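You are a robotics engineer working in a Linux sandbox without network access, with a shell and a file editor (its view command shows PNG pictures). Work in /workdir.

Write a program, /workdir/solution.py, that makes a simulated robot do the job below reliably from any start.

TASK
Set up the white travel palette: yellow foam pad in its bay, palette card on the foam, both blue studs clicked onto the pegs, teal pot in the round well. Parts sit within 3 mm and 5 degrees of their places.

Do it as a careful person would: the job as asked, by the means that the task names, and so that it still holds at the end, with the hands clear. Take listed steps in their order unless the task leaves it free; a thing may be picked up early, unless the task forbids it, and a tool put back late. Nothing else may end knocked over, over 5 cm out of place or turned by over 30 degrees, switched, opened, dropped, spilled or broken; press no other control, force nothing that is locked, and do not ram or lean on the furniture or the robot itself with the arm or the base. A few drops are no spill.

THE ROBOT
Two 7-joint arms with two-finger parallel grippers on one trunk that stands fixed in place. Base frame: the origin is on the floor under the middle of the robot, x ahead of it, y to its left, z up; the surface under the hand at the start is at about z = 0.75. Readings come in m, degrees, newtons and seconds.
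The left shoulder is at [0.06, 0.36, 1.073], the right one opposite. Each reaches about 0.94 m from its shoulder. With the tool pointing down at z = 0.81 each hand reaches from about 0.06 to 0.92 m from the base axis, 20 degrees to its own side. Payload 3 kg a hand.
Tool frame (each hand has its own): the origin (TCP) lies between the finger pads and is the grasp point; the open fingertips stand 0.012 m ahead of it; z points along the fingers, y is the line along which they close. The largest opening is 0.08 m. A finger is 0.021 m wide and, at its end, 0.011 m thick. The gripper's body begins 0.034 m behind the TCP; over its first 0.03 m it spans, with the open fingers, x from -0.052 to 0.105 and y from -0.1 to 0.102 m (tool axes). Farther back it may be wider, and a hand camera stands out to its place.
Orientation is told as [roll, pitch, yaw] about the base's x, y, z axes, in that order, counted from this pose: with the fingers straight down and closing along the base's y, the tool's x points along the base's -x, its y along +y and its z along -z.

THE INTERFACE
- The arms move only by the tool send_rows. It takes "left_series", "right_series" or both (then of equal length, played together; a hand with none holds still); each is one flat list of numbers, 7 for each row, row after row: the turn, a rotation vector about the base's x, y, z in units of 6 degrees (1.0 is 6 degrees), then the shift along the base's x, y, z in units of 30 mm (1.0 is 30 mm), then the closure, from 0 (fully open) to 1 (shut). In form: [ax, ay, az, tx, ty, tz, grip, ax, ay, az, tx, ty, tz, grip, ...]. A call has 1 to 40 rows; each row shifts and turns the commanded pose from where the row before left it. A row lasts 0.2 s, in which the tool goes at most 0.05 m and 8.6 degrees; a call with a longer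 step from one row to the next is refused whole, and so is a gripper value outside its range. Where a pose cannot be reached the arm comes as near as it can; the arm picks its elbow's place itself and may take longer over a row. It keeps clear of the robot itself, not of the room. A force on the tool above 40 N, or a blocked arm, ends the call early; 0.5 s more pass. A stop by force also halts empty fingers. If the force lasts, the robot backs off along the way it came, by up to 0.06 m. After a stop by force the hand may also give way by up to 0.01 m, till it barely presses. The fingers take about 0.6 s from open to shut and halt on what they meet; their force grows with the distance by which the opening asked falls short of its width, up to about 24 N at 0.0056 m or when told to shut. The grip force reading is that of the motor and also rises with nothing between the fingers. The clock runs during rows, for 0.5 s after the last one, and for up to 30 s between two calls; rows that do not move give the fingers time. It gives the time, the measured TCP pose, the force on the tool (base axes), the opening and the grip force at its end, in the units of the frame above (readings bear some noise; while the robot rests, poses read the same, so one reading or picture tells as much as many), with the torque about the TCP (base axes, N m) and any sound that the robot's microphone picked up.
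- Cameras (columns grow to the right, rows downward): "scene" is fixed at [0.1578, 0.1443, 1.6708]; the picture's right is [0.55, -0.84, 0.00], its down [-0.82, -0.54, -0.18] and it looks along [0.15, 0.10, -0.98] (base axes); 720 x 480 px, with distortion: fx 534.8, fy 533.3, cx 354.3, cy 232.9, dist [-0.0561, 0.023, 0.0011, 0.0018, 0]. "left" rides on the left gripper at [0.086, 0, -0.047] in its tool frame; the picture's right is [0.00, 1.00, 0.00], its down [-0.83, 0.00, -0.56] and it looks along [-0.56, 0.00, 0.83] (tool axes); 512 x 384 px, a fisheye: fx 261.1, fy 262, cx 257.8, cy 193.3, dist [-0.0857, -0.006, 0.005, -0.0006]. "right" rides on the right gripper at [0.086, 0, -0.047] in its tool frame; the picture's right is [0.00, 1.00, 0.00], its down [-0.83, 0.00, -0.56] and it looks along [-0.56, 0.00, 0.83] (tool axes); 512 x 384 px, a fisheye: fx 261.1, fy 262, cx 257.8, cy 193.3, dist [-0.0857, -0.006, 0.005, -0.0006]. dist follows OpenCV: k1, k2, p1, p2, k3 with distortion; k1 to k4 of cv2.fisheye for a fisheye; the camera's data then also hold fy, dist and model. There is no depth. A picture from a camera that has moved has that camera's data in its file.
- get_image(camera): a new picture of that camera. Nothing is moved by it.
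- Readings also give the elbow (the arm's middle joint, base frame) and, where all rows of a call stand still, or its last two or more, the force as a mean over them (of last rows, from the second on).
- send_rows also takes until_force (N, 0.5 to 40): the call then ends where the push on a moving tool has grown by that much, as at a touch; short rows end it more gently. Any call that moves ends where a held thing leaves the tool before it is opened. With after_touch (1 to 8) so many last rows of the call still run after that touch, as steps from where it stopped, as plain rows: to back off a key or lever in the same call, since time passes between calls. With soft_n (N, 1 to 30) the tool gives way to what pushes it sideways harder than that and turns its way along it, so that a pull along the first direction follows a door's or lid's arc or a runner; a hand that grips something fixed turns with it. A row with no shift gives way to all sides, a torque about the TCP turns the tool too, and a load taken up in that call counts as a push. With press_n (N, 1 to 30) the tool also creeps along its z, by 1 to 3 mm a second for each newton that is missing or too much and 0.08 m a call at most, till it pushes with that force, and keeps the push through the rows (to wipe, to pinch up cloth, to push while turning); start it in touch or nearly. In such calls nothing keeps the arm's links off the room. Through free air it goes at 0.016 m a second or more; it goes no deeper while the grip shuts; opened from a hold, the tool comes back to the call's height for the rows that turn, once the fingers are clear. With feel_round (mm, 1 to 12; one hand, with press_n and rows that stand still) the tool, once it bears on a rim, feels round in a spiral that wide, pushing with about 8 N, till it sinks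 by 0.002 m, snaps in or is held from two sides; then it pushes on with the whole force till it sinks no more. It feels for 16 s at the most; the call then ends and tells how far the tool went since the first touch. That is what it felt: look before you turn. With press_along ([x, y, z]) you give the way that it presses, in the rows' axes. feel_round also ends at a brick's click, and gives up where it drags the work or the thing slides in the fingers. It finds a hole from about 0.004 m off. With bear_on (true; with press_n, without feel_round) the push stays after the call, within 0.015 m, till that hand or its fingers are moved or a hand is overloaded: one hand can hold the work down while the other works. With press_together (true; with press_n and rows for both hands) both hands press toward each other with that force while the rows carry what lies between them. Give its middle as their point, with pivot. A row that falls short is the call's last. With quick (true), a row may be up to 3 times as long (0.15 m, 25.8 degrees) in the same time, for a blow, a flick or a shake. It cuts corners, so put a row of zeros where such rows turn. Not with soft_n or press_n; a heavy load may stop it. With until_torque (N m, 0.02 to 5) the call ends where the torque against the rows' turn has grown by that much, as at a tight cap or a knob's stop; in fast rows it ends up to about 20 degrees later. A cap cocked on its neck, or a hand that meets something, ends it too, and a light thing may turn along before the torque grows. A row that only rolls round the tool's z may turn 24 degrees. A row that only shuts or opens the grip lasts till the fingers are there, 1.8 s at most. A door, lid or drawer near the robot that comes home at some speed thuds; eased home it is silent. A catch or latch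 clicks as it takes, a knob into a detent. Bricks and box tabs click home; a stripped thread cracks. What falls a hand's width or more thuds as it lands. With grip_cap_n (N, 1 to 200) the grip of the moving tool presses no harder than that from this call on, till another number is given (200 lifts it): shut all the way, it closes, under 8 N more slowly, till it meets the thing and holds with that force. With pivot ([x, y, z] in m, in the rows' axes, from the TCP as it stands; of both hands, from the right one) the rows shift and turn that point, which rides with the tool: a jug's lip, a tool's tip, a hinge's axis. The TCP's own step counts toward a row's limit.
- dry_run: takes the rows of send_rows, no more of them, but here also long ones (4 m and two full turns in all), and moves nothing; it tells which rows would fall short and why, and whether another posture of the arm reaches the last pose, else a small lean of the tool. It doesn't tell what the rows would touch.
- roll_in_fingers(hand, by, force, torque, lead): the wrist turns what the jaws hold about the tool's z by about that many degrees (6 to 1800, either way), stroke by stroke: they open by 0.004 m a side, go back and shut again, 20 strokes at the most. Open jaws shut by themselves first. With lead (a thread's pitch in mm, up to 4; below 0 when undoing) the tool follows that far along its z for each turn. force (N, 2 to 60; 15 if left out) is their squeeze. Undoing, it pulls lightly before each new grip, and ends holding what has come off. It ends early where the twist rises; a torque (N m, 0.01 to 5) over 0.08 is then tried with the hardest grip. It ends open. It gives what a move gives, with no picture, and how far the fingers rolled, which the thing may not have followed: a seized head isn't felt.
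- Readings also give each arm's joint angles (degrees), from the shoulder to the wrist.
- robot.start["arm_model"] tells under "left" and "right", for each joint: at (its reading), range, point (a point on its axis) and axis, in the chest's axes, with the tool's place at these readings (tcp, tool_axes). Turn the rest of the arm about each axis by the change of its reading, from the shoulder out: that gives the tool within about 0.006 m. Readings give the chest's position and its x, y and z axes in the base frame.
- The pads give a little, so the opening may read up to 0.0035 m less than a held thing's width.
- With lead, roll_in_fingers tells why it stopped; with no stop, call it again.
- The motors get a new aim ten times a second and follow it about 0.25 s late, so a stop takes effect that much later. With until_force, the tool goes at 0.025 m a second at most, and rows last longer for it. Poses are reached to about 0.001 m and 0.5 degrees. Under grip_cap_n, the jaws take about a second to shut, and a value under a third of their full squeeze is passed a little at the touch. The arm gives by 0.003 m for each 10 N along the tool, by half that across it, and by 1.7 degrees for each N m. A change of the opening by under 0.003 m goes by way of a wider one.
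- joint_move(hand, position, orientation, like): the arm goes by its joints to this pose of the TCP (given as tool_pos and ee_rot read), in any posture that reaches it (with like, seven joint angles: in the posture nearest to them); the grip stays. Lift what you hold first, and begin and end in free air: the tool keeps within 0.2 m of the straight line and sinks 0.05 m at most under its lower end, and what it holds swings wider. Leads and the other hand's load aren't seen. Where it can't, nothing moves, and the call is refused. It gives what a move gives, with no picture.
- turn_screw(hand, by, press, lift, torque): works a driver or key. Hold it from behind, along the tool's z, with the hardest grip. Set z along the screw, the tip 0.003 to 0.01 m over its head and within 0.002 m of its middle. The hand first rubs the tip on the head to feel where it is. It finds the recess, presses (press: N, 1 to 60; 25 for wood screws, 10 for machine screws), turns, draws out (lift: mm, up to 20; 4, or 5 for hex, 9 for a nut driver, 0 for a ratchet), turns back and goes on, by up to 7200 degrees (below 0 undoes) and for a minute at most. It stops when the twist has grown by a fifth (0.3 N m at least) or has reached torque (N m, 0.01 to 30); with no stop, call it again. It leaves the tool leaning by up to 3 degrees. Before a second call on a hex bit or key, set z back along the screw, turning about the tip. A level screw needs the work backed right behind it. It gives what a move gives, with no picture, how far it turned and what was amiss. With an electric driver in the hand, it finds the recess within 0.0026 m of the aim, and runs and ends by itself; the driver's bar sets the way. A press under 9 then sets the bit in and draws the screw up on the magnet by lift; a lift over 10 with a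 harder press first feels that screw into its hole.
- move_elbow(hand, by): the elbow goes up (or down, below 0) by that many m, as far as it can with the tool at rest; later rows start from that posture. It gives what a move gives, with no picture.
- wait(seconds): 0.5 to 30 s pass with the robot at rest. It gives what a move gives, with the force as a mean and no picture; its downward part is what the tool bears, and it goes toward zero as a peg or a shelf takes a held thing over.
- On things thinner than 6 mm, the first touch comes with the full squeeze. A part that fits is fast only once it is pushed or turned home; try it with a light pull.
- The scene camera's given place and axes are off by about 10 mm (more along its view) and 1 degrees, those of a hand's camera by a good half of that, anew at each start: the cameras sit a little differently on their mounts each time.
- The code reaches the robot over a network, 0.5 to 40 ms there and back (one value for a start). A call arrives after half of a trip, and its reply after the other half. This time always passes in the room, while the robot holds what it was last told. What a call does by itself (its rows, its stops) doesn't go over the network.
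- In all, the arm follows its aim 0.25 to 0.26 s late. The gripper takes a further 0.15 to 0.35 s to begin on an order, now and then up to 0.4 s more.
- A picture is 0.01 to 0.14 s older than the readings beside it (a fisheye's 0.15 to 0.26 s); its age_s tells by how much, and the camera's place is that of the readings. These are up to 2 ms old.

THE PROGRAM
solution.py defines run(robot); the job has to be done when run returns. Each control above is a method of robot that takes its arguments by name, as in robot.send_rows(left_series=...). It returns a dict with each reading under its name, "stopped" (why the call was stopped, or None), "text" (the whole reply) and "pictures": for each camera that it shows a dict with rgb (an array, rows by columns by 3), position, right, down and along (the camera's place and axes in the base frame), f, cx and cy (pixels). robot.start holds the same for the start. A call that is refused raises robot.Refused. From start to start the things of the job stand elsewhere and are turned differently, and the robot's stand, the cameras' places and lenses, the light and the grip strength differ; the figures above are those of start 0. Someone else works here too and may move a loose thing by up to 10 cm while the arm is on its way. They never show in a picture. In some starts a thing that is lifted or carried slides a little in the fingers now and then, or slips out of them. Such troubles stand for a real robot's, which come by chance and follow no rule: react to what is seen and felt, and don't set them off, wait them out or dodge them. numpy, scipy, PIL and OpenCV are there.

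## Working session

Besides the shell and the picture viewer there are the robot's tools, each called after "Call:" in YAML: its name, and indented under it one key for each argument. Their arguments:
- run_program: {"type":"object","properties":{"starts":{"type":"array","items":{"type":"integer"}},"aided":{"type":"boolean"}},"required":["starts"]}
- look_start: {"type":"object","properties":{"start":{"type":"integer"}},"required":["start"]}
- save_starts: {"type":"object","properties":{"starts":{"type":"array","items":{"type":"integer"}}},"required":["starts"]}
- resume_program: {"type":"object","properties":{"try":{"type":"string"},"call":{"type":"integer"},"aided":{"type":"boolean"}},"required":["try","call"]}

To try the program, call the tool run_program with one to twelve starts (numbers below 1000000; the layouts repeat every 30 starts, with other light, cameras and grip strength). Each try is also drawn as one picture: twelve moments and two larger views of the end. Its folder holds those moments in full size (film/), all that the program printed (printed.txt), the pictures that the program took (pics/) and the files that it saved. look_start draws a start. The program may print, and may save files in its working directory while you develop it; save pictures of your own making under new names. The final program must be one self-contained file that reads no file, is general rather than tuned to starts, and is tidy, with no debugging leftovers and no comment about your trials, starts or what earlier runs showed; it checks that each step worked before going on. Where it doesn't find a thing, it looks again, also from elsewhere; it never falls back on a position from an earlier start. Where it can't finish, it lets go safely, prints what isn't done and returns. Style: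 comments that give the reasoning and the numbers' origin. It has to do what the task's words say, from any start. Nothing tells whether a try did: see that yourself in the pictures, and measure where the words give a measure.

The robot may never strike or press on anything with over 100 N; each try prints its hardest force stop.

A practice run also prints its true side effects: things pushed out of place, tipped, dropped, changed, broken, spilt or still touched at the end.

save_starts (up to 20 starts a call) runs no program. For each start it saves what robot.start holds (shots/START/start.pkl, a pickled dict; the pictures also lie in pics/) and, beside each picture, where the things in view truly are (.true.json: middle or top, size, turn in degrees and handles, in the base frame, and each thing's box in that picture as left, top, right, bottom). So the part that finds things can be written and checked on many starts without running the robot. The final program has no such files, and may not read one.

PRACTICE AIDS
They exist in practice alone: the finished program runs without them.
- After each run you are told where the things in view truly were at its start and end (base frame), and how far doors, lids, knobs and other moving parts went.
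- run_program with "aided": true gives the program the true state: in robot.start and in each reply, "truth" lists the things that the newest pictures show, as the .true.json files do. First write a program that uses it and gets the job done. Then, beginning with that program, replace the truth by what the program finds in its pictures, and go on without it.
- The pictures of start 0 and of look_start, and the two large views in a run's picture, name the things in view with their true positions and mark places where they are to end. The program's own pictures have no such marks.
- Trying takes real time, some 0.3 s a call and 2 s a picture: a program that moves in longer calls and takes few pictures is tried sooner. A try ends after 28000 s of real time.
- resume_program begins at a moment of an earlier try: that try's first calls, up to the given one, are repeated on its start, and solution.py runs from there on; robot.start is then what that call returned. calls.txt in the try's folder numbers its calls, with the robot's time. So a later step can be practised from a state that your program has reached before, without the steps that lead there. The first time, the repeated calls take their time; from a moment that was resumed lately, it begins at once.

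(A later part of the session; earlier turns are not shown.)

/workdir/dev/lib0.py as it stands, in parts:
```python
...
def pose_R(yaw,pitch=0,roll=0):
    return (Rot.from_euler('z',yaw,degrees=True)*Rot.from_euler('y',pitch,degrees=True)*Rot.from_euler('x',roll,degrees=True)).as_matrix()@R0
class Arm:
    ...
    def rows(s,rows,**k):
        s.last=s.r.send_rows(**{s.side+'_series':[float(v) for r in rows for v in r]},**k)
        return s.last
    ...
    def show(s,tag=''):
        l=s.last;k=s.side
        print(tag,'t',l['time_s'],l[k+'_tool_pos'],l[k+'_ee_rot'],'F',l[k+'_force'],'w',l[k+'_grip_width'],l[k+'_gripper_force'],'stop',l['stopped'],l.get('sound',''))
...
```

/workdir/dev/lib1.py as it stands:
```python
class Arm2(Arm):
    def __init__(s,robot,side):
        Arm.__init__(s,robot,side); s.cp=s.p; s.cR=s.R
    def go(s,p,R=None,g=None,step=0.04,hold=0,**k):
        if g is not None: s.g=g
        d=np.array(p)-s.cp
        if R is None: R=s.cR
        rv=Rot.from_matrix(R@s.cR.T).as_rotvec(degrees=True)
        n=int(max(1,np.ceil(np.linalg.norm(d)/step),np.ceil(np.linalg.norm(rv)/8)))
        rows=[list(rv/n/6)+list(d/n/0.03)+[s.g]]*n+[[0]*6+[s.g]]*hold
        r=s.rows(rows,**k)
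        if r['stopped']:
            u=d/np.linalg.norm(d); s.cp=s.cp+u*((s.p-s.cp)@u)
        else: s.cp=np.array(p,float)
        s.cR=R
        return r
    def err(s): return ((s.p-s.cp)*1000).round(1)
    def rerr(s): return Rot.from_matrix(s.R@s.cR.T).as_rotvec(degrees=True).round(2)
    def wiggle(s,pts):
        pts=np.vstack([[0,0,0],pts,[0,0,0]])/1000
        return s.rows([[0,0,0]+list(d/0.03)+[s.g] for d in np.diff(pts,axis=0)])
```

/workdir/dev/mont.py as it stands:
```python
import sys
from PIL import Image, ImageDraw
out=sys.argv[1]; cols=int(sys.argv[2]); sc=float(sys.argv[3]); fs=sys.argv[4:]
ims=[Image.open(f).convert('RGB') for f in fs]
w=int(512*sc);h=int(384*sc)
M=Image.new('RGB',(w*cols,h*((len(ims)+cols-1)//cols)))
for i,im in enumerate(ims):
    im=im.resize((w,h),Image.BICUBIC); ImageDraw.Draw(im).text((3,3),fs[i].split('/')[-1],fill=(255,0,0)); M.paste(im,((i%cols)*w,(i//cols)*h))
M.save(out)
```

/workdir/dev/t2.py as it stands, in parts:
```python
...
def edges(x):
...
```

```bash
cd /workdir
grep -n -i "stop\|force" runs/008_start20/calls.txt | head; cat > dev/e6.py <<'E'
def run(robot):
    L=Arm2(robot,'left'); Rr=Arm2(robot,'right')
    Rr.go([0.35,-0.42,1.05])
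    L.go([0.5,0.25,0.9],pose_R(0))
    S=np.array([0.06,0.36,1.073]); Z=np.array([0,0,1.])
    def ok(p,yaw,lean,az):
        n=6; rows=[]; p0=L.cp; Rp=L.cR
        tang=np.array([np.sin(az),-np.cos(az),0])
        for i in range(1,n+2):
            f=min(1,i/n); q=L.cp+(p+Z*0.06-L.cp)*f if i<=n else p
            R=Rot.from_rotvec(tang*np.radians(lean*f)).as_matrix()@pose_R(yaw*f)
            rows+=list(Rot.from_matrix(R@Rp.T).as_rotvec(degrees=True)/6)+list((q-p0)/0.03)+[0]; p0=q; Rp=R
        r=robot.dry_run(left_series=[float(x) for x in rows]); return 'short' not in r['text'], r['text'],R
    def wrist(p,R):
        w=p-R[:,2]*0.2104-S; ax=w@R[:,2]; rad=np.linalg.norm(w-ax*R[:,2]); return np.hypot(ax,rad-0.088)
    for azd,rel,lean,far in [(-25,-60,0,1),(-25,-180,20,1),(-25,-180,30,1),(0,-90,15,1),(0,0,10,1),(15,0,0,0),(15,-180,0,0),(15,-90,-10,0),(-40,-50,0,0),(15,0,-15,0),(15,-180,20,0)]:
        az=np.radians(azd); a,b=(0.6,1.0) if far else (0.45,0.1)
        for k in range(8):
            m=(a+b)/2; p=np.array([0.06+m*np.cos(az),0.36+m*np.sin(az),0.762]); o,t,R=ok(p,azd+rel,lean,az)
            if o: a=m; w=wrist(p,R)
            else: b=m; why=t
        print(azd,rel,lean,round(a,3),round(w,3),why[26:170])
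    for rel in (-215,-205,-195,105,115,125):
        print(rel,ok(np.array([0.66,0.36,0.762]),rel,0,0)[1][:150])
    L.go([0.8,0.25,0.9]); L.go([0.92,0.25,0.9],step=0.02); L.show('over'); 
    L.rows([[0,0,0,-1,0,0,0]]); L.show('back 30')
    print('end')
E
cat dev/lib0.py dev/lib1.py dev/e6.py > solution.py
```

```text
(no output)
```

Call:
run_program:
  starts: [18]
  aided: true

```text
start 18: the program ran to its end; ended at 13 s after 99 calls; force stops 0; side effects: none; picture: runs/009_start18/film.png
truly, at the start (base frame, m): travel palette middle [0.662, 0.054, 0.761], turned 75.0 degrees; yellow foam pad middle [0.804, 0.359, 0.766], turned 57.0 degrees; palette card middle [0.66, 0.365, 0.764], turned -177.0 degrees; teal water pot middle [0.781, 0.01, 0.765], turned -120.0 degrees; blue press stud middle [0.67, 0.205, 0.757], turned 175.0 degrees; blue press stud middle [0.768, 0.158, 0.757], turned -170.0 degrees; round battlement middle [0.49, 0.578, 0.749], turned 0.0 degrees; model barrel middle [0.878, -0.062, 0.77], turned -90.0 degrees; blue capped turret middle [0.414, 0.64, 0.761], turned 0.0 degrees
truly, at the end (base frame, m): travel palette middle [0.662, 0.054, 0.761], turned 75.0 degrees; yellow foam pad middle [0.804, 0.359, 0.766], turned 57.0 degrees; palette card middle [0.66, 0.365, 0.764], turned -177.0 degrees; teal water pot middle [0.781, 0.01, 0.765], turned -120.0 degrees; blue press stud middle [0.67, 0.205, 0.757], turned 175.0 degrees; blue press stud middle [0.768, 0.158, 0.757], turned -170.0 degrees; palette lid middle [0.943, 0.285, 0.756], turned -97.0 degrees; pad rest middle [0.698, 0.311, 0.757], turned -118.0 degrees; model altar middle [0.915, 0.04, 0.766], turned -118.0 degrees; model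 tower middle [1.005, 0.055, 0.788], turned -90.0 degrees; work mat middle [0.945, -0.04, 0.751], turned -90.0 degrees; top desk drawer unit drawer middle [0.748, 0.26, 0.537], slid to 0.0 (shut 0.0, open 0.315); model crate middle [0.9, -0.135, 0.767], turned -78.0 degrees; model pillar middle [1.01, -0.125, 0.779], turned -65.0 degrees
truly, parts that move: top desk drawer unit drawer slides from 0 (shut) to 315 (open) mm: 0 at the start, 0 to 0 on the way, 0 at the end
-25 -60 0 0.803 0.722 : row 7 (row 7: the arm is stretched; short by 0.01 m and 0.0 degrees; no clear posture reaches the last pose from here; it does with the tool t
-25 -180 20 0.861 0.721 : row 7 (row 7: the arm is stretched; short by 0.01 m and 0.0 degrees; no clear posture reaches the last pose from here)
-25 -180 30 0.878 0.718 : row 7 (row 7: the arm is stretched; short by 0.009 m and 0.0 degrees; no clear posture reaches the last pose from here)
0 -90 15 0.848 0.721 : row 7 (row 7: the arm is stretched; short by 0.01 m and 0.0 degrees; no clear posture reaches the last pose from here)
0 0 10 0.836 0.723 : row 7 (row 7: the arm is stretched; short by 0.029 m and 0.0 degrees; no clear posture reaches the last pose from here)
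15 0 0 0.294 0.229 : row 7 (row 7: joint 4 at its end (1 is at the shoulder); short by 0.049 m and 0.0 degrees; another posture of the arm reaches the last pose)
15 -180 0 0.294 0.229 : row 7 (row 7: joint 4 at its end (1 is at the shoulder); short by 0.047 m and 0.0 degrees; another posture of the arm reaches the last pose)
15 -90 -10 0.216 0.188 : row 6 (row 6: joint 4 at its end (1 is at the shoulder); short by 0.009 m and 2.0 degrees; another posture of the arm reaches the last pose)
-40 -50 0 0.249 0.19 : row 6 (row 6: joint 4 at its end (1 is at the shoulder); short by 0.005 m and 1.0 degrees; another posture of the arm reaches the last pose)
15 0 -15 0.198 0.188 : row 6 (row 6: joint 4 at its end (1 is at the shoulder); short by 0.003 m and 0.0 degrees; another posture of the arm reaches the last pose)
15 -180 20 0.275 0.187 : row 6 (row 6: the arm would meet the robot's body; short by 0.004 m and 2.0 degrees; another posture of the arm reaches the last pose)
-215 every row is in reach
-205 every row is in reach
-195 every row is in reach
105 every row is in reach
115 every row is in reach
125 every row is in reach
over t 11.9 [0.8591, 0.252, 0.8997] [0.0, 0.0, 0.0] F [-0.4, 0.9, -0.8] w 0.0803 0.1 stop None 
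back 30 t 13.2 [0.8302, 0.2504, 0.9023] [0.0, 0.0, 0.0] F [-0.2, -0.4, 0.7] w 0.0803 0.1 stop None 
end
```

```bash
cd /workdir; d=$(ls -d runs/*/ | tail -1); cat $d/printed.txt | cut -c1-200 | head -8
```

```text
-25 -60 0 0.803 0.722 : row 7 (row 7: the arm is stretched; short by 0.01 m and 0.0 degrees; no clear posture reaches the last pose from here; it does with the tool t
-25 -180 20 0.861 0.721 : row 7 (row 7: the arm is stretched; short by 0.01 m and 0.0 degrees; no clear posture reaches the last pose from here)
-25 -180 30 0.878 0.718 : row 7 (row 7: the arm is stretched; short by 0.009 m and 0.0 degrees; no clear posture reaches the last pose from here)
0 -90 15 0.848 0.721 : row 7 (row 7: the arm is stretched; short by 0.01 m and 0.0 degrees; no clear posture reaches the last pose from here)
0 0 10 0.836 0.723 : row 7 (row 7: the arm is stretched; short by 0.029 m and 0.0 degrees; no clear posture reaches the last pose from here)
15 0 0 0.294 0.229 : row 7 (row 7: joint 4 at its end (1 is at the shoulder); short by 0.049 m and 0.0 degrees; another posture of the arm reaches the last pose)
15 -180 0 0.294 0.229 : row 7 (row 7: joint 4 at its end (1 is at the shoulder); short by 0.047 m and 0.0 degrees; another posture of the arm reaches the last pose)
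15 -90 -10 0.216 0.188 : row 6 (row 6: joint 4 at its end (1 is at the shoulder); short by 0.009 m and 2.0 degrees; another posture of the arm reaches the last pose)
```

```bash
cd /workdir; mkdir -p src
cat > src/10_base.py <<'E'
import numpy as np
import cv2
from scipy.optimize import least_squares
from scipy.spatial.transform import Rotation as Rot

MM = 0.001
UP = np.array([0.0, 0.0, 1.0])
FLAT = np.array([1.0, 1.0, 0.0])
DOWN = np.diag([-1.0, 1.0, -1.0])       # tool axes at roll = pitch = yaw = 0

# The robot, from its description.
BENCH = 0.75                            # nominal height of the bench top
SHOULDER = np.array([0.06, 0.36, 1.073])
TIP = 12 * MM                           # fingertips ahead of the TCP
OPEN = 80 * MM
EYE = np.array([0.086, 0.0, -0.047])    # hand camera in the tool frame
EYE_AXES = np.array([[0, 1, 0], [-0.827, 0, -0.562], [-0.562, 0, 0.827]]).T
CRUISE = BENCH + 0.08                   # TCP height at which the tips clear all in the work area


# ---------------------------------------------------------------- geometry

def unit(v):
    return v / np.maximum(np.linalg.norm(v, axis=-1, keepdims=True), 1e-12)


def turn(axis, degrees):
    return Rot.from_rotvec(np.radians(degrees) * np.asarray(axis, float)).as_matrix()


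def along(degrees):
    return np.array([np.cos(np.radians(degrees)), np.sin(np.radians(degrees)), 0.0])


def bearing(v):
    return np.degrees(np.arctan2(v[1], v[0]))


def wrap(degrees, period=360.0):
    return (degrees + period / 2) % period - period / 2


def slope(v):
    """Angle between a direction and the vertical."""
    return np.degrees(np.arccos(np.clip(abs(v[2]), 0, 1)))


def upright(yaw):
    """Tool axes with the fingers straight down; the camera looks toward `yaw`."""
    return turn(UP, yaw) @ DOWN


def leaning(p, R, degrees):
    """R tipped so that the fingers point away from the shoulder, which adds reach at p."""
    return turn(np.cross(unit((p - SHOULDER) * FLAT), UP), degrees) @ R


def yaw_and_lean(p, R):
    """Split tool axes into a yaw and a lean (rotation vector).

    The last joint reads yaw minus the arm's bearing and runs from -209 to 119 degrees,
    so the yaw is unwrapped about the middle of that range."""
    axis = np.cross(UP, -R[:, 2])
    lean = unit(axis) * np.arctan2(np.linalg.norm(axis), -R[2, 2])
    yaw = bearing((Rot.from_rotvec(-lean).as_matrix() @ R @ DOWN)[:, 0])
    middle = bearing(p - SHOULDER) - 45
    return middle + wrap(yaw - middle), lean


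def stretch(p, R):
    """Distance from the shoulder to the wrist, which by the arm model lies 0.21 m behind
    the TCP and 0.088 m off the tool's axis."""
    w = p - 0.2104 * R[:, 2] - SHOULDER
    axial = w @ R[:, 2]
    return np.hypot(axial, np.linalg.norm(w - axial * R[:, 2]) - 0.088)


def reachable(p, R, near=0.215, far=0.706):
    """The elbow is straight at a stretch of 0.719 m and fully bent at 0.213 m."""
    twist = yaw_and_lean(p, R)[0] - bearing(p - SHOULDER)
    return near < stretch(p, R) < far and -200 < twist < 110


# ---------------------------------------------------------------- the arm

class Arm:
    """The left arm. Rows count from the commanded pose, which is tracked here as the aim."""

    def __init__(self, robot):
        self.robot = robot
        self.read(robot.start)
        self.aim_p, self.aim_R = self.p, self.R
        self.closure = 0.0
        self.sounds = []

    def read(self, reply):
        self.p = np.array(reply["left_tool_pos"])
        self.R = Rot.from_euler("xyz", reply["left_ee_rot"], degrees=True).as_matrix() @ DOWN
        self.width = reply["left_grip_width"]
        self.force = np.array(reply["left_force"])
        self.stopped = reply["stopped"]

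    def play(self, poses, **options):
        """Run through absolute poses, one row each. False if the robot stopped on the way."""
        for first in range(0, len(poses), 40):
            rows, lag = [], self.aim_p - self.p
            for p, R in poses[first:first + 40]:
                twist = Rot.from_matrix(R @ self.aim_R.T).as_rotvec(degrees=True)
                rows += [*twist / 6, *(p - self.aim_p) / 0.03, self.closure]
                self.aim_p, self.aim_R = p, R
            reply = self.robot.send_rows(left_series=[float(v) for v in rows], **options)
            self.read(reply)
            self.sounds.append(str(reply.get("heard", "")))
            if self.stopped or np.linalg.norm(self.aim_p - self.p) > 12 * MM:
                # After a stop or a row out of reach the robot aims at where the tool got.
                self.aim_p, self.aim_R = self.p + lag * FLAT * (np.linalg.norm(lag) < 3 * MM), self.R
                return False
        return True

    def path(self, p, R, step, start=None):
        """Poses along a line, eased in and out, turning the way the last joint allows."""
        p0, R0 = start or (self.aim_p, self.aim_R)
        (yaw0, lean0), (yaw1, lean1) = yaw_and_lean(p0, R0), yaw_and_lean(p, R)
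        angle = abs(yaw1 - yaw0) + np.degrees(np.linalg.norm(lean1 - lean0))
        # Easing peaks at 1.57 times the mean step; a row may turn 8.6 degrees.
        count = int(np.ceil(1.57 * max(np.linalg.norm(p - p0) / step, angle / 8.4, 0.1)))
        shares = 0.5 - 0.5 * np.cos(np.pi * np.arange(1, count + 1) / count)
        return [(p0 + s * (p - p0), Rot.from_rotvec(lean0 + s * (lean1 - lean0)).as_matrix()
                 @ upright(yaw0 + s * (yaw1 - yaw0))) for s in shares]

    def move(self, p, R=None, step=0.045, **options):
        return self.play(self.path(p, self.aim_R if R is None else R, step), **options)

    def travel(self, p, R, height=CRUISE, step=0.045):
        """Up to a safe height, across and down; ends with a still row for a sharp picture."""
        stops = [(p, R)]
        if p[2] < height:
            stops.insert(0, (p * FLAT + height * UP, R))
        if self.aim_p[2] < height:
            stops.insert(0, (self.aim_p * FLAT + height * UP, self.aim_R))
        poses = [(self.aim_p, self.aim_R)]
        for stop in stops:
            poses += self.path(*stop, step, start=poses[-1])
        return self.play(poses[1:] + poses[-1:])

    def settle(self, p, R, within=0.4 * MM):
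        """Every move ends about 1 mm off, so correct by the readings till it is right."""
        for _ in range(8):
            miss = p - self.p
            twist = Rot.from_matrix(R @ self.R.T).as_rotvec()
            if np.linalg.norm(miss * [1, 1, 0.5]) < within and np.linalg.norm(twist) < np.radians(0.25):
                break
            self.move(self.aim_p + 0.65 * miss, Rot.from_rotvec(0.8 * twist).as_matrix() @ self.aim_R)
        return np.linalg.norm(p - self.p) < 2 * MM

    def touch(self, shift, force=3.0, step=2 * MM):
        """Shift slowly till something pushes back with that force; True if it did."""
        count = int(np.ceil(np.linalg.norm(shift) / step))
        poses = [(self.aim_p + shift * k / count, self.aim_R) for k in range(1, count + 1)]
        return not self.play(poses, until_force=force)

    def jaws(self, width, **options):
        self.closure = float(np.clip(1 - width / OPEN, 0, 1))
        self.play([(self.aim_p, self.aim_R)] * 2, **options)


def park_right_arm(robot):
    """One arm does the job; the other waits in front of its own shoulder, out of the way."""
    shift = np.array([0.42, -0.40, 1.05]) - robot.start["right_tool_pos"]
    count = int(np.linalg.norm(shift) / 0.04) + 1
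    robot.send_rows(right_series=[0.0, 0.0, 0.0, *map(float, shift / count / 0.03), 0.0] * count)


def viewpoint(target, yaw, distance, slant=15.0):
    """A tool pose from which the camera sees the target from about that distance, looking
    toward `yaw` at `slant` from the vertical. Where that is out of reach, the tool leans,
    shifts or rises as little as will do. None if nothing does."""
    outward = unit((target - SHOULDER) * FLAT)
    wish = target + distance * (np.cos(np.radians(slant)) * UP - np.sin(np.radians(slant)) * along(yaw))
    options = [(abs(lean) / 12 + abs(shift) / 0.02 + rise / 0.02, lean, shift, rise)
               for lean in (0, 10, 20, 30, -10, -20)
               for shift in (0, -0.02, -0.04, -0.06, -0.09, -0.12, -0.16, 0.02, 0.04, 0.07, 0.1)
               for rise in (0, 0.02, 0.05, 0.09)]
    for _, lean, shift, rise in sorted(options):
        R = leaning(target, upright(yaw), lean)
        eye = wish + shift * outward + rise * UP
        p = eye - R @ EYE
        x, y, z = (target - eye) @ R @ EYE_AXES
        # The picture's top edge is 44 degrees off its axis, the fingers begin 17 below it.
        in_sight = -27 < np.degrees(np.arctan2(y, z)) < 6 and abs(np.degrees(np.arctan2(x, z))) < 30
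        if in_sight and p[2] > CRUISE - 0.01 + abs(lean) * 0.0008 and reachable(p, R, 0.235, 0.70):
            return p, R
    return None

E
cat > dev/build.sh <<'E'
#!/bin/bash
cd /workdir; cat src/*.py "$@" > solution.py; python3 -m py_compile solution.py
E
chmod +x dev/build.sh
cat > dev/c1.py <<'E'

import pickle
def run(robot):
    arm=Arm(robot); park_right_arm(robot)
    out=[]
    seen={}
    def note(tr):
        for t in tr:
            k=t['name']
            if 'stud' in k:
                k='stud0' if 'stud0' not in seen or np.linalg.norm(np.array(seen['stud0']['centre'])-t['centre'])<0.01 else 'stud1'
            seen[k]=t
    note(robot.start['truth'])
    def snap(tag,pose):
        if pose is None: print('no view',tag); return
        ok=arm.travel(*pose)
        e=np.linalg.norm(arm.p-pose[0])
        if not ok or e>0.006: print('miss',tag,round(e,4),round(stretch(*pose),3),arm.stopped)
        r=robot.get_image(camera='left'); note(r['truth'])
        out.append(dict(tag=tag,pic=r['pictures']['left'],p=arm.p,R=arm.R,truth=r['truth']))
    for x in (0.42,0.62):
        snap('search',(np.array([x,0.17,1.03]),turn([0,1,0],10)@upright(0)))
    c=np.array(seen['travel palette']['centre']); az=bearing(c-SHOULDER)
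    for rel in (70,0,-80,-170):
        snap('palette',viewpoint(c,az+rel,0.17))
    for dy,rel in ((-0.12,-170),(0.08,-170),(0.28,-170)):
        t=c+[0.11,dy,0]; snap('survey',viewpoint(t,bearing(t-SHOULDER)+rel,0.30,5) or viewpoint(t,bearing(t-SHOULDER),0.30,15))
    for name,rels in (('yellow foam pad',(-180,-70,50)),('palette card',(50,-70,-180)),('stud0',(-180,-70)),('stud1',(-70,-180)),('teal water pot',(-180,-70,50))):
        if name not in seen: print('unseen',name); continue
        t=np.array(seen[name]['centre'])
        for rel in rels: snap(name,viewpoint(t,bearing(t-SHOULDER)+rel,0.15))
    pickle.dump(dict(views=out,seen=seen),open('data.pkl','wb'))
E
dev/build.sh dev/c1.py
```

```text
(no output)
```

Call:
run_program:
  starts: [0,1,29]
  aided: true

```text
start 0: the program ran to its end; ended at 81 s after 45 calls; force stops 0; side effects: none; picture: runs/010_start0/film.png
truly, at the start (base frame, m): travel palette middle [0.34, 0.152, 0.761], turned 95.0 degrees; yellow foam pad middle [0.295, 0.429, 0.761], turned -175.0 degrees; palette card middle [0.428, 0.476, 0.75], turned 0.0 degrees; teal water pot middle [0.47, 0.171, 0.766], turned -63.0 degrees; blue press stud middle [0.444, 0.341, 0.757], turned 100.0 degrees; blue press stud middle [0.425, 0.083, 0.757], turned 59.0 degrees; model barrel middle [0.506, 0.001, 0.77], turned -92.0 degrees; model altar middle [0.547, 0.102, 0.766], turned -120.0 degrees; model wall middle [0.604, 0.022, 0.77], turned -68.0 degrees; model tower middle [0.637, 0.114, 0.788], turned -92.0 degrees; work mat middle [0.574, 0.021, 0.751], turned -92.0 degrees; model crate middle [0.526, -0.073, 0.767], turned -80.0 degrees; model pillar middle [0.636, -0.067, 0.779], turned -67.0 degrees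; pad rest middle [0.35, 0.37, 0.757], turned -89.0 degrees; palette lid middle [0.6, 0.365, 0.756], turned -89.0 degrees; bottle cap middle [0.545, -0.265, 0.808], turned -82.0 degrees
truly, at the end (base frame, m): travel palette middle [0.34, 0.152, 0.761], turned 95.0 degrees; yellow foam pad middle [0.295, 0.429, 0.761], turned -175.0 degrees; palette card middle [0.428, 0.476, 0.75], turned 0.0 degrees; teal water pot middle [0.47, 0.171, 0.766], turned -63.0 degrees; blue press stud middle [0.444, 0.341, 0.757], turned 100.0 degrees; blue press stud middle [0.425, 0.083, 0.757], turned 59.0 degrees; model altar middle [0.547, 0.102, 0.766], turned -120.0 degrees; model tower middle [0.637, 0.114, 0.788], turned -92.0 degrees; model barrel middle [0.506, 0.001, 0.77], turned -92.0 degrees; work mat middle [0.574, 0.021, 0.751], turned -92.0 degrees; model wall middle [0.604, 0.022, 0.77], turned -68.0 degrees; palette lid middle [0.6, 0.365, 0.756], turned -89.0 degrees; pad rest middle [0.35, 0.37, 0.757], turned -89.0 degrees; model crate middle [0.526, -0.073, 0.767], turned -80.0 degrees; model pillar middle [0.636, -0.067, 0.779], turned -67.0 degrees; bottle cap middle [0.545, -0.265, 0.808], turned -82.0 degrees
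truly, parts that move: second desk drawer unit drawer slides from 0 (shut) to 315 (open) mm: 0 at the start, 0 to 0 on the way, 0 at the end

start 1: the program ran to its end; ended at 83 s after 45 calls; force stops 0; side effects: none; picture: runs/010_start1/film.png
truly, at the start (base frame, m): travel palette middle [0.691, 0.206, 0.761], turned 76.0 degrees; yellow foam pad middle [0.816, 0.412, 0.761], turned -19.0 degrees; palette card middle [0.889, 0.341, 0.761], turned 101.0 degrees; teal water pot middle [0.81, 0.231, 0.765], turned -5.0 degrees; blue press stud middle [0.663, 0.04, 0.757], turned 144.0 degrees; blue press stud middle [0.621, 0.36, 0.757], turned 145.0 degrees; pad rest middle [0.7, 0.442, 0.757], turned -90.0 degrees; round battlement middle [0.49, 0.678, 0.749], turned 0.0 degrees; bottle cap middle [0.895, -0.215, 0.808], turned -82.0 degrees; model barrel middle [0.878, 0.038, 0.77], turned -90.0 degrees; model crate middle [0.9, -0.035, 0.767], turned -78.0 degrees; blue capped turret middle [0.414, 0.74, 0.761], turned 0.0 degrees; light flesh paint bottle middle [0.895, -0.215, 0.784], turned -82.0 degrees; short castle wall middle [0.492, 0.778, 0.761], turned 94.0 degrees
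truly, at the end (base frame, m): travel palette middle [0.691, 0.206, 0.761], turned 76.0 degrees; yellow foam pad middle [0.816, 0.412, 0.761], turned -19.0 degrees; palette card middle [0.889, 0.341, 0.761], turned 101.0 degrees; teal water pot middle [0.81, 0.231, 0.765], turned -5.0 degrees; blue press stud middle [0.663, 0.04, 0.757], turned 144.0 degrees; blue press stud middle [0.621, 0.36, 0.757], turned 145.0 degrees; model altar middle [0.915, 0.14, 0.766], turned -118.0 degrees; model tower middle [1.005, 0.155, 0.788], turned -90.0 degrees; palette lid middle [0.996, 0.409, 0.756], turned -89.0 degrees; model barrel middle [0.878, 0.038, 0.77], turned -90.0 degrees; work mat middle [0.945, 0.06, 0.751], turned -90.0 degrees; model wall middle [0.975, 0.062, 0.77], turned -66.0 degrees; pad rest middle [0.7, 0.442, 0.757], turned -90.0 degrees; model crate middle [0.9, -0.035, 0.767], turned -78.0 degrees; model pillar middle [1.01, -0.025, 0.779], turned -65.0 degrees; top desk drawer unit drawer middle [0.748, 0.36, 0.537], slid to 0.0 (shut 0.0, open 0.315)
truly, parts that move: top desk drawer unit drawer slides from 0 (shut) to 315 (open) mm: 0 at the start, 0 to 0 on the way, 0 at the end

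start 29: the program ran to its end; ended at 84 s after 45 calls; force stops 0; side effects: none; picture: runs/010_start29/film.png
truly, at the start (base frame, m): travel palette middle [0.349, 0.303, 0.761], turned 77.0 degrees; yellow foam pad middle [0.397, 0.637, 0.762], turned 167.0 degrees; palette card middle [0.535, 0.43, 0.759], turned 16.0 degrees; teal water pot middle [0.455, 0.296, 0.765], turned -4.0 degrees; blue press stud middle [0.382, 0.442, 0.757], turned -97.0 degrees; pad rest middle [0.4, 0.542, 0.757], turned -90.0 degrees; bottle cap middle [0.595, -0.115, 0.808], turned -82.0 degrees; model crate middle [0.6, 0.065, 0.767], turned -78.0 degrees; model barrel middle [0.578, 0.138, 0.77], turned -90.0 degrees; light flesh paint bottle middle [0.595, -0.115, 0.784], turned -82.0 degrees; palette lid middle [0.657, 0.518, 0.756], turned -87.0 degrees; model pillar middle [0.71, 0.075, 0.779], turned -65.0 degrees; work mat middle [0.645, 0.16, 0.751], turned -90.0 degrees; model wall middle [0.675, 0.162, 0.77], turned -66.0 degrees; model altar middle [0.615, 0.24, 0.766], turned -118.0 degrees; model tower middle [0.705, 0.255, 0.788], turned -90.0 degrees
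truly, at the end (base frame, m): travel palette middle [0.349, 0.303, 0.761], turned 77.0 degrees; yellow foam pad middle [0.397, 0.637, 0.762], turned 167.0 degrees; palette card middle [0.535, 0.43, 0.759], turned 16.0 degrees; teal water pot middle [0.455, 0.296, 0.765], turned -4.0 degrees; blue press stud middle [0.434, 0.64, 0.757], turned -32.0 degrees; blue press stud middle [0.382, 0.442, 0.757], turned -97.0 degrees; model altar middle [0.615, 0.24, 0.766], turned -118.0 degrees; model barrel middle [0.578, 0.138, 0.77], turned -90.0 degrees; model tower middle [0.705, 0.255, 0.788], turned -90.0 degrees; work mat middle [0.645, 0.16, 0.751], turned -90.0 degrees; pad rest middle [0.4, 0.542, 0.757], turned -90.0 degrees; model wall middle [0.675, 0.162, 0.77], turned -66.0 degrees; palette lid middle [0.657, 0.518, 0.756], turned -87.0 degrees; model crate middle [0.6, 0.065, 0.767], turned -78.0 degrees; model pillar middle [0.71, 0.075, 0.779], turned -65.0 degrees; bottle cap middle [0.595, -0.115, 0.808], turned -82.0 degrees
```

```bash
cd /workdir; cat runs/010_start*/printed.txt; cat > dev/sheet.py <<'E'
import sys,pickle,numpy as np,cv2
d=pickle.load(open(sys.argv[1],'rb'))['views']; sc=float(sys.argv[2]); cols=int(sys.argv[3])
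idx=[int(a) for a in sys.argv[4:]] or range(len(d))
ims=[]
for i in idx:
    im=cv2.resize(d[i]['pic']['rgb'],None,fx=sc,fy=sc,interpolation=cv2.INTER_AREA); cv2.putText(im,f"{i} {d[i].get('tag','')}",(3,12),0,0.4,(255,0,0)); ims.append(im)
while len(ims)%cols: ims.append(ims[0]*0)
cv2.imwrite('/workdir/dev/v.png',np.vstack([np.hstack(ims[i:i+cols]) for i in range(0,len(ims),cols)])[...,::-1])
E
python3 dev/sheet.py runs/010_start1/data.pkl 0.7 5 0 1 2 3 4 5 6 7 8 9 10 11 12 13 14 15 17 19 20 21
```

```text
(no output)
```

View /workdir/dev/v.png

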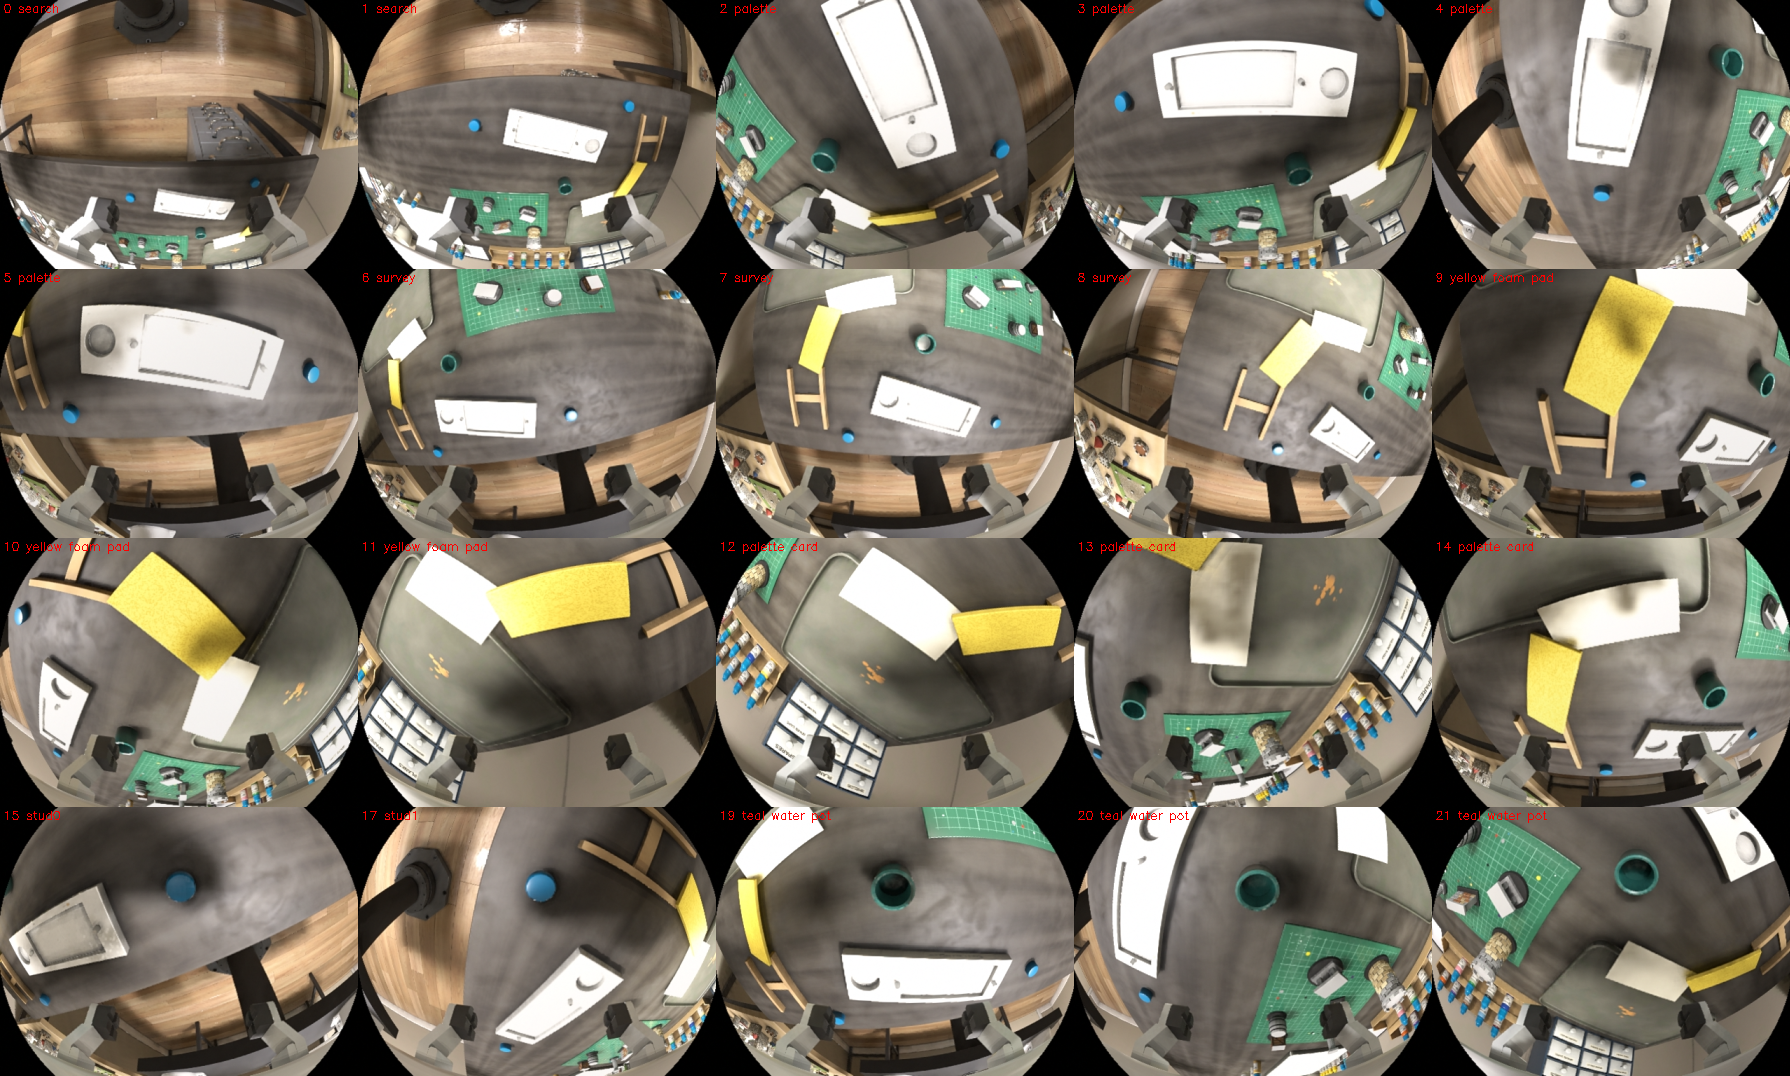

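```bash
cd /workdir; sed -i 's/def viewpoint(target, yaw, distance, slant=15.0)/def viewpoint(target, yaw, distance, slant=23.0)/; s/in_sight = -27 </in_sight = -21 </' src/10_base.py; sed -i 's/0.30,5) or viewpoint(t,bearing(t-SHOULDER),0.30,15)/0.30,14) or viewpoint(t,bearing(t-SHOULDER),0.30,20)/; s/for x in (0.42,0.62)/for x in (0.40,0.60)/' dev/c1.py; dev/build.sh dev/c1.py
```

```text
(no output)
```

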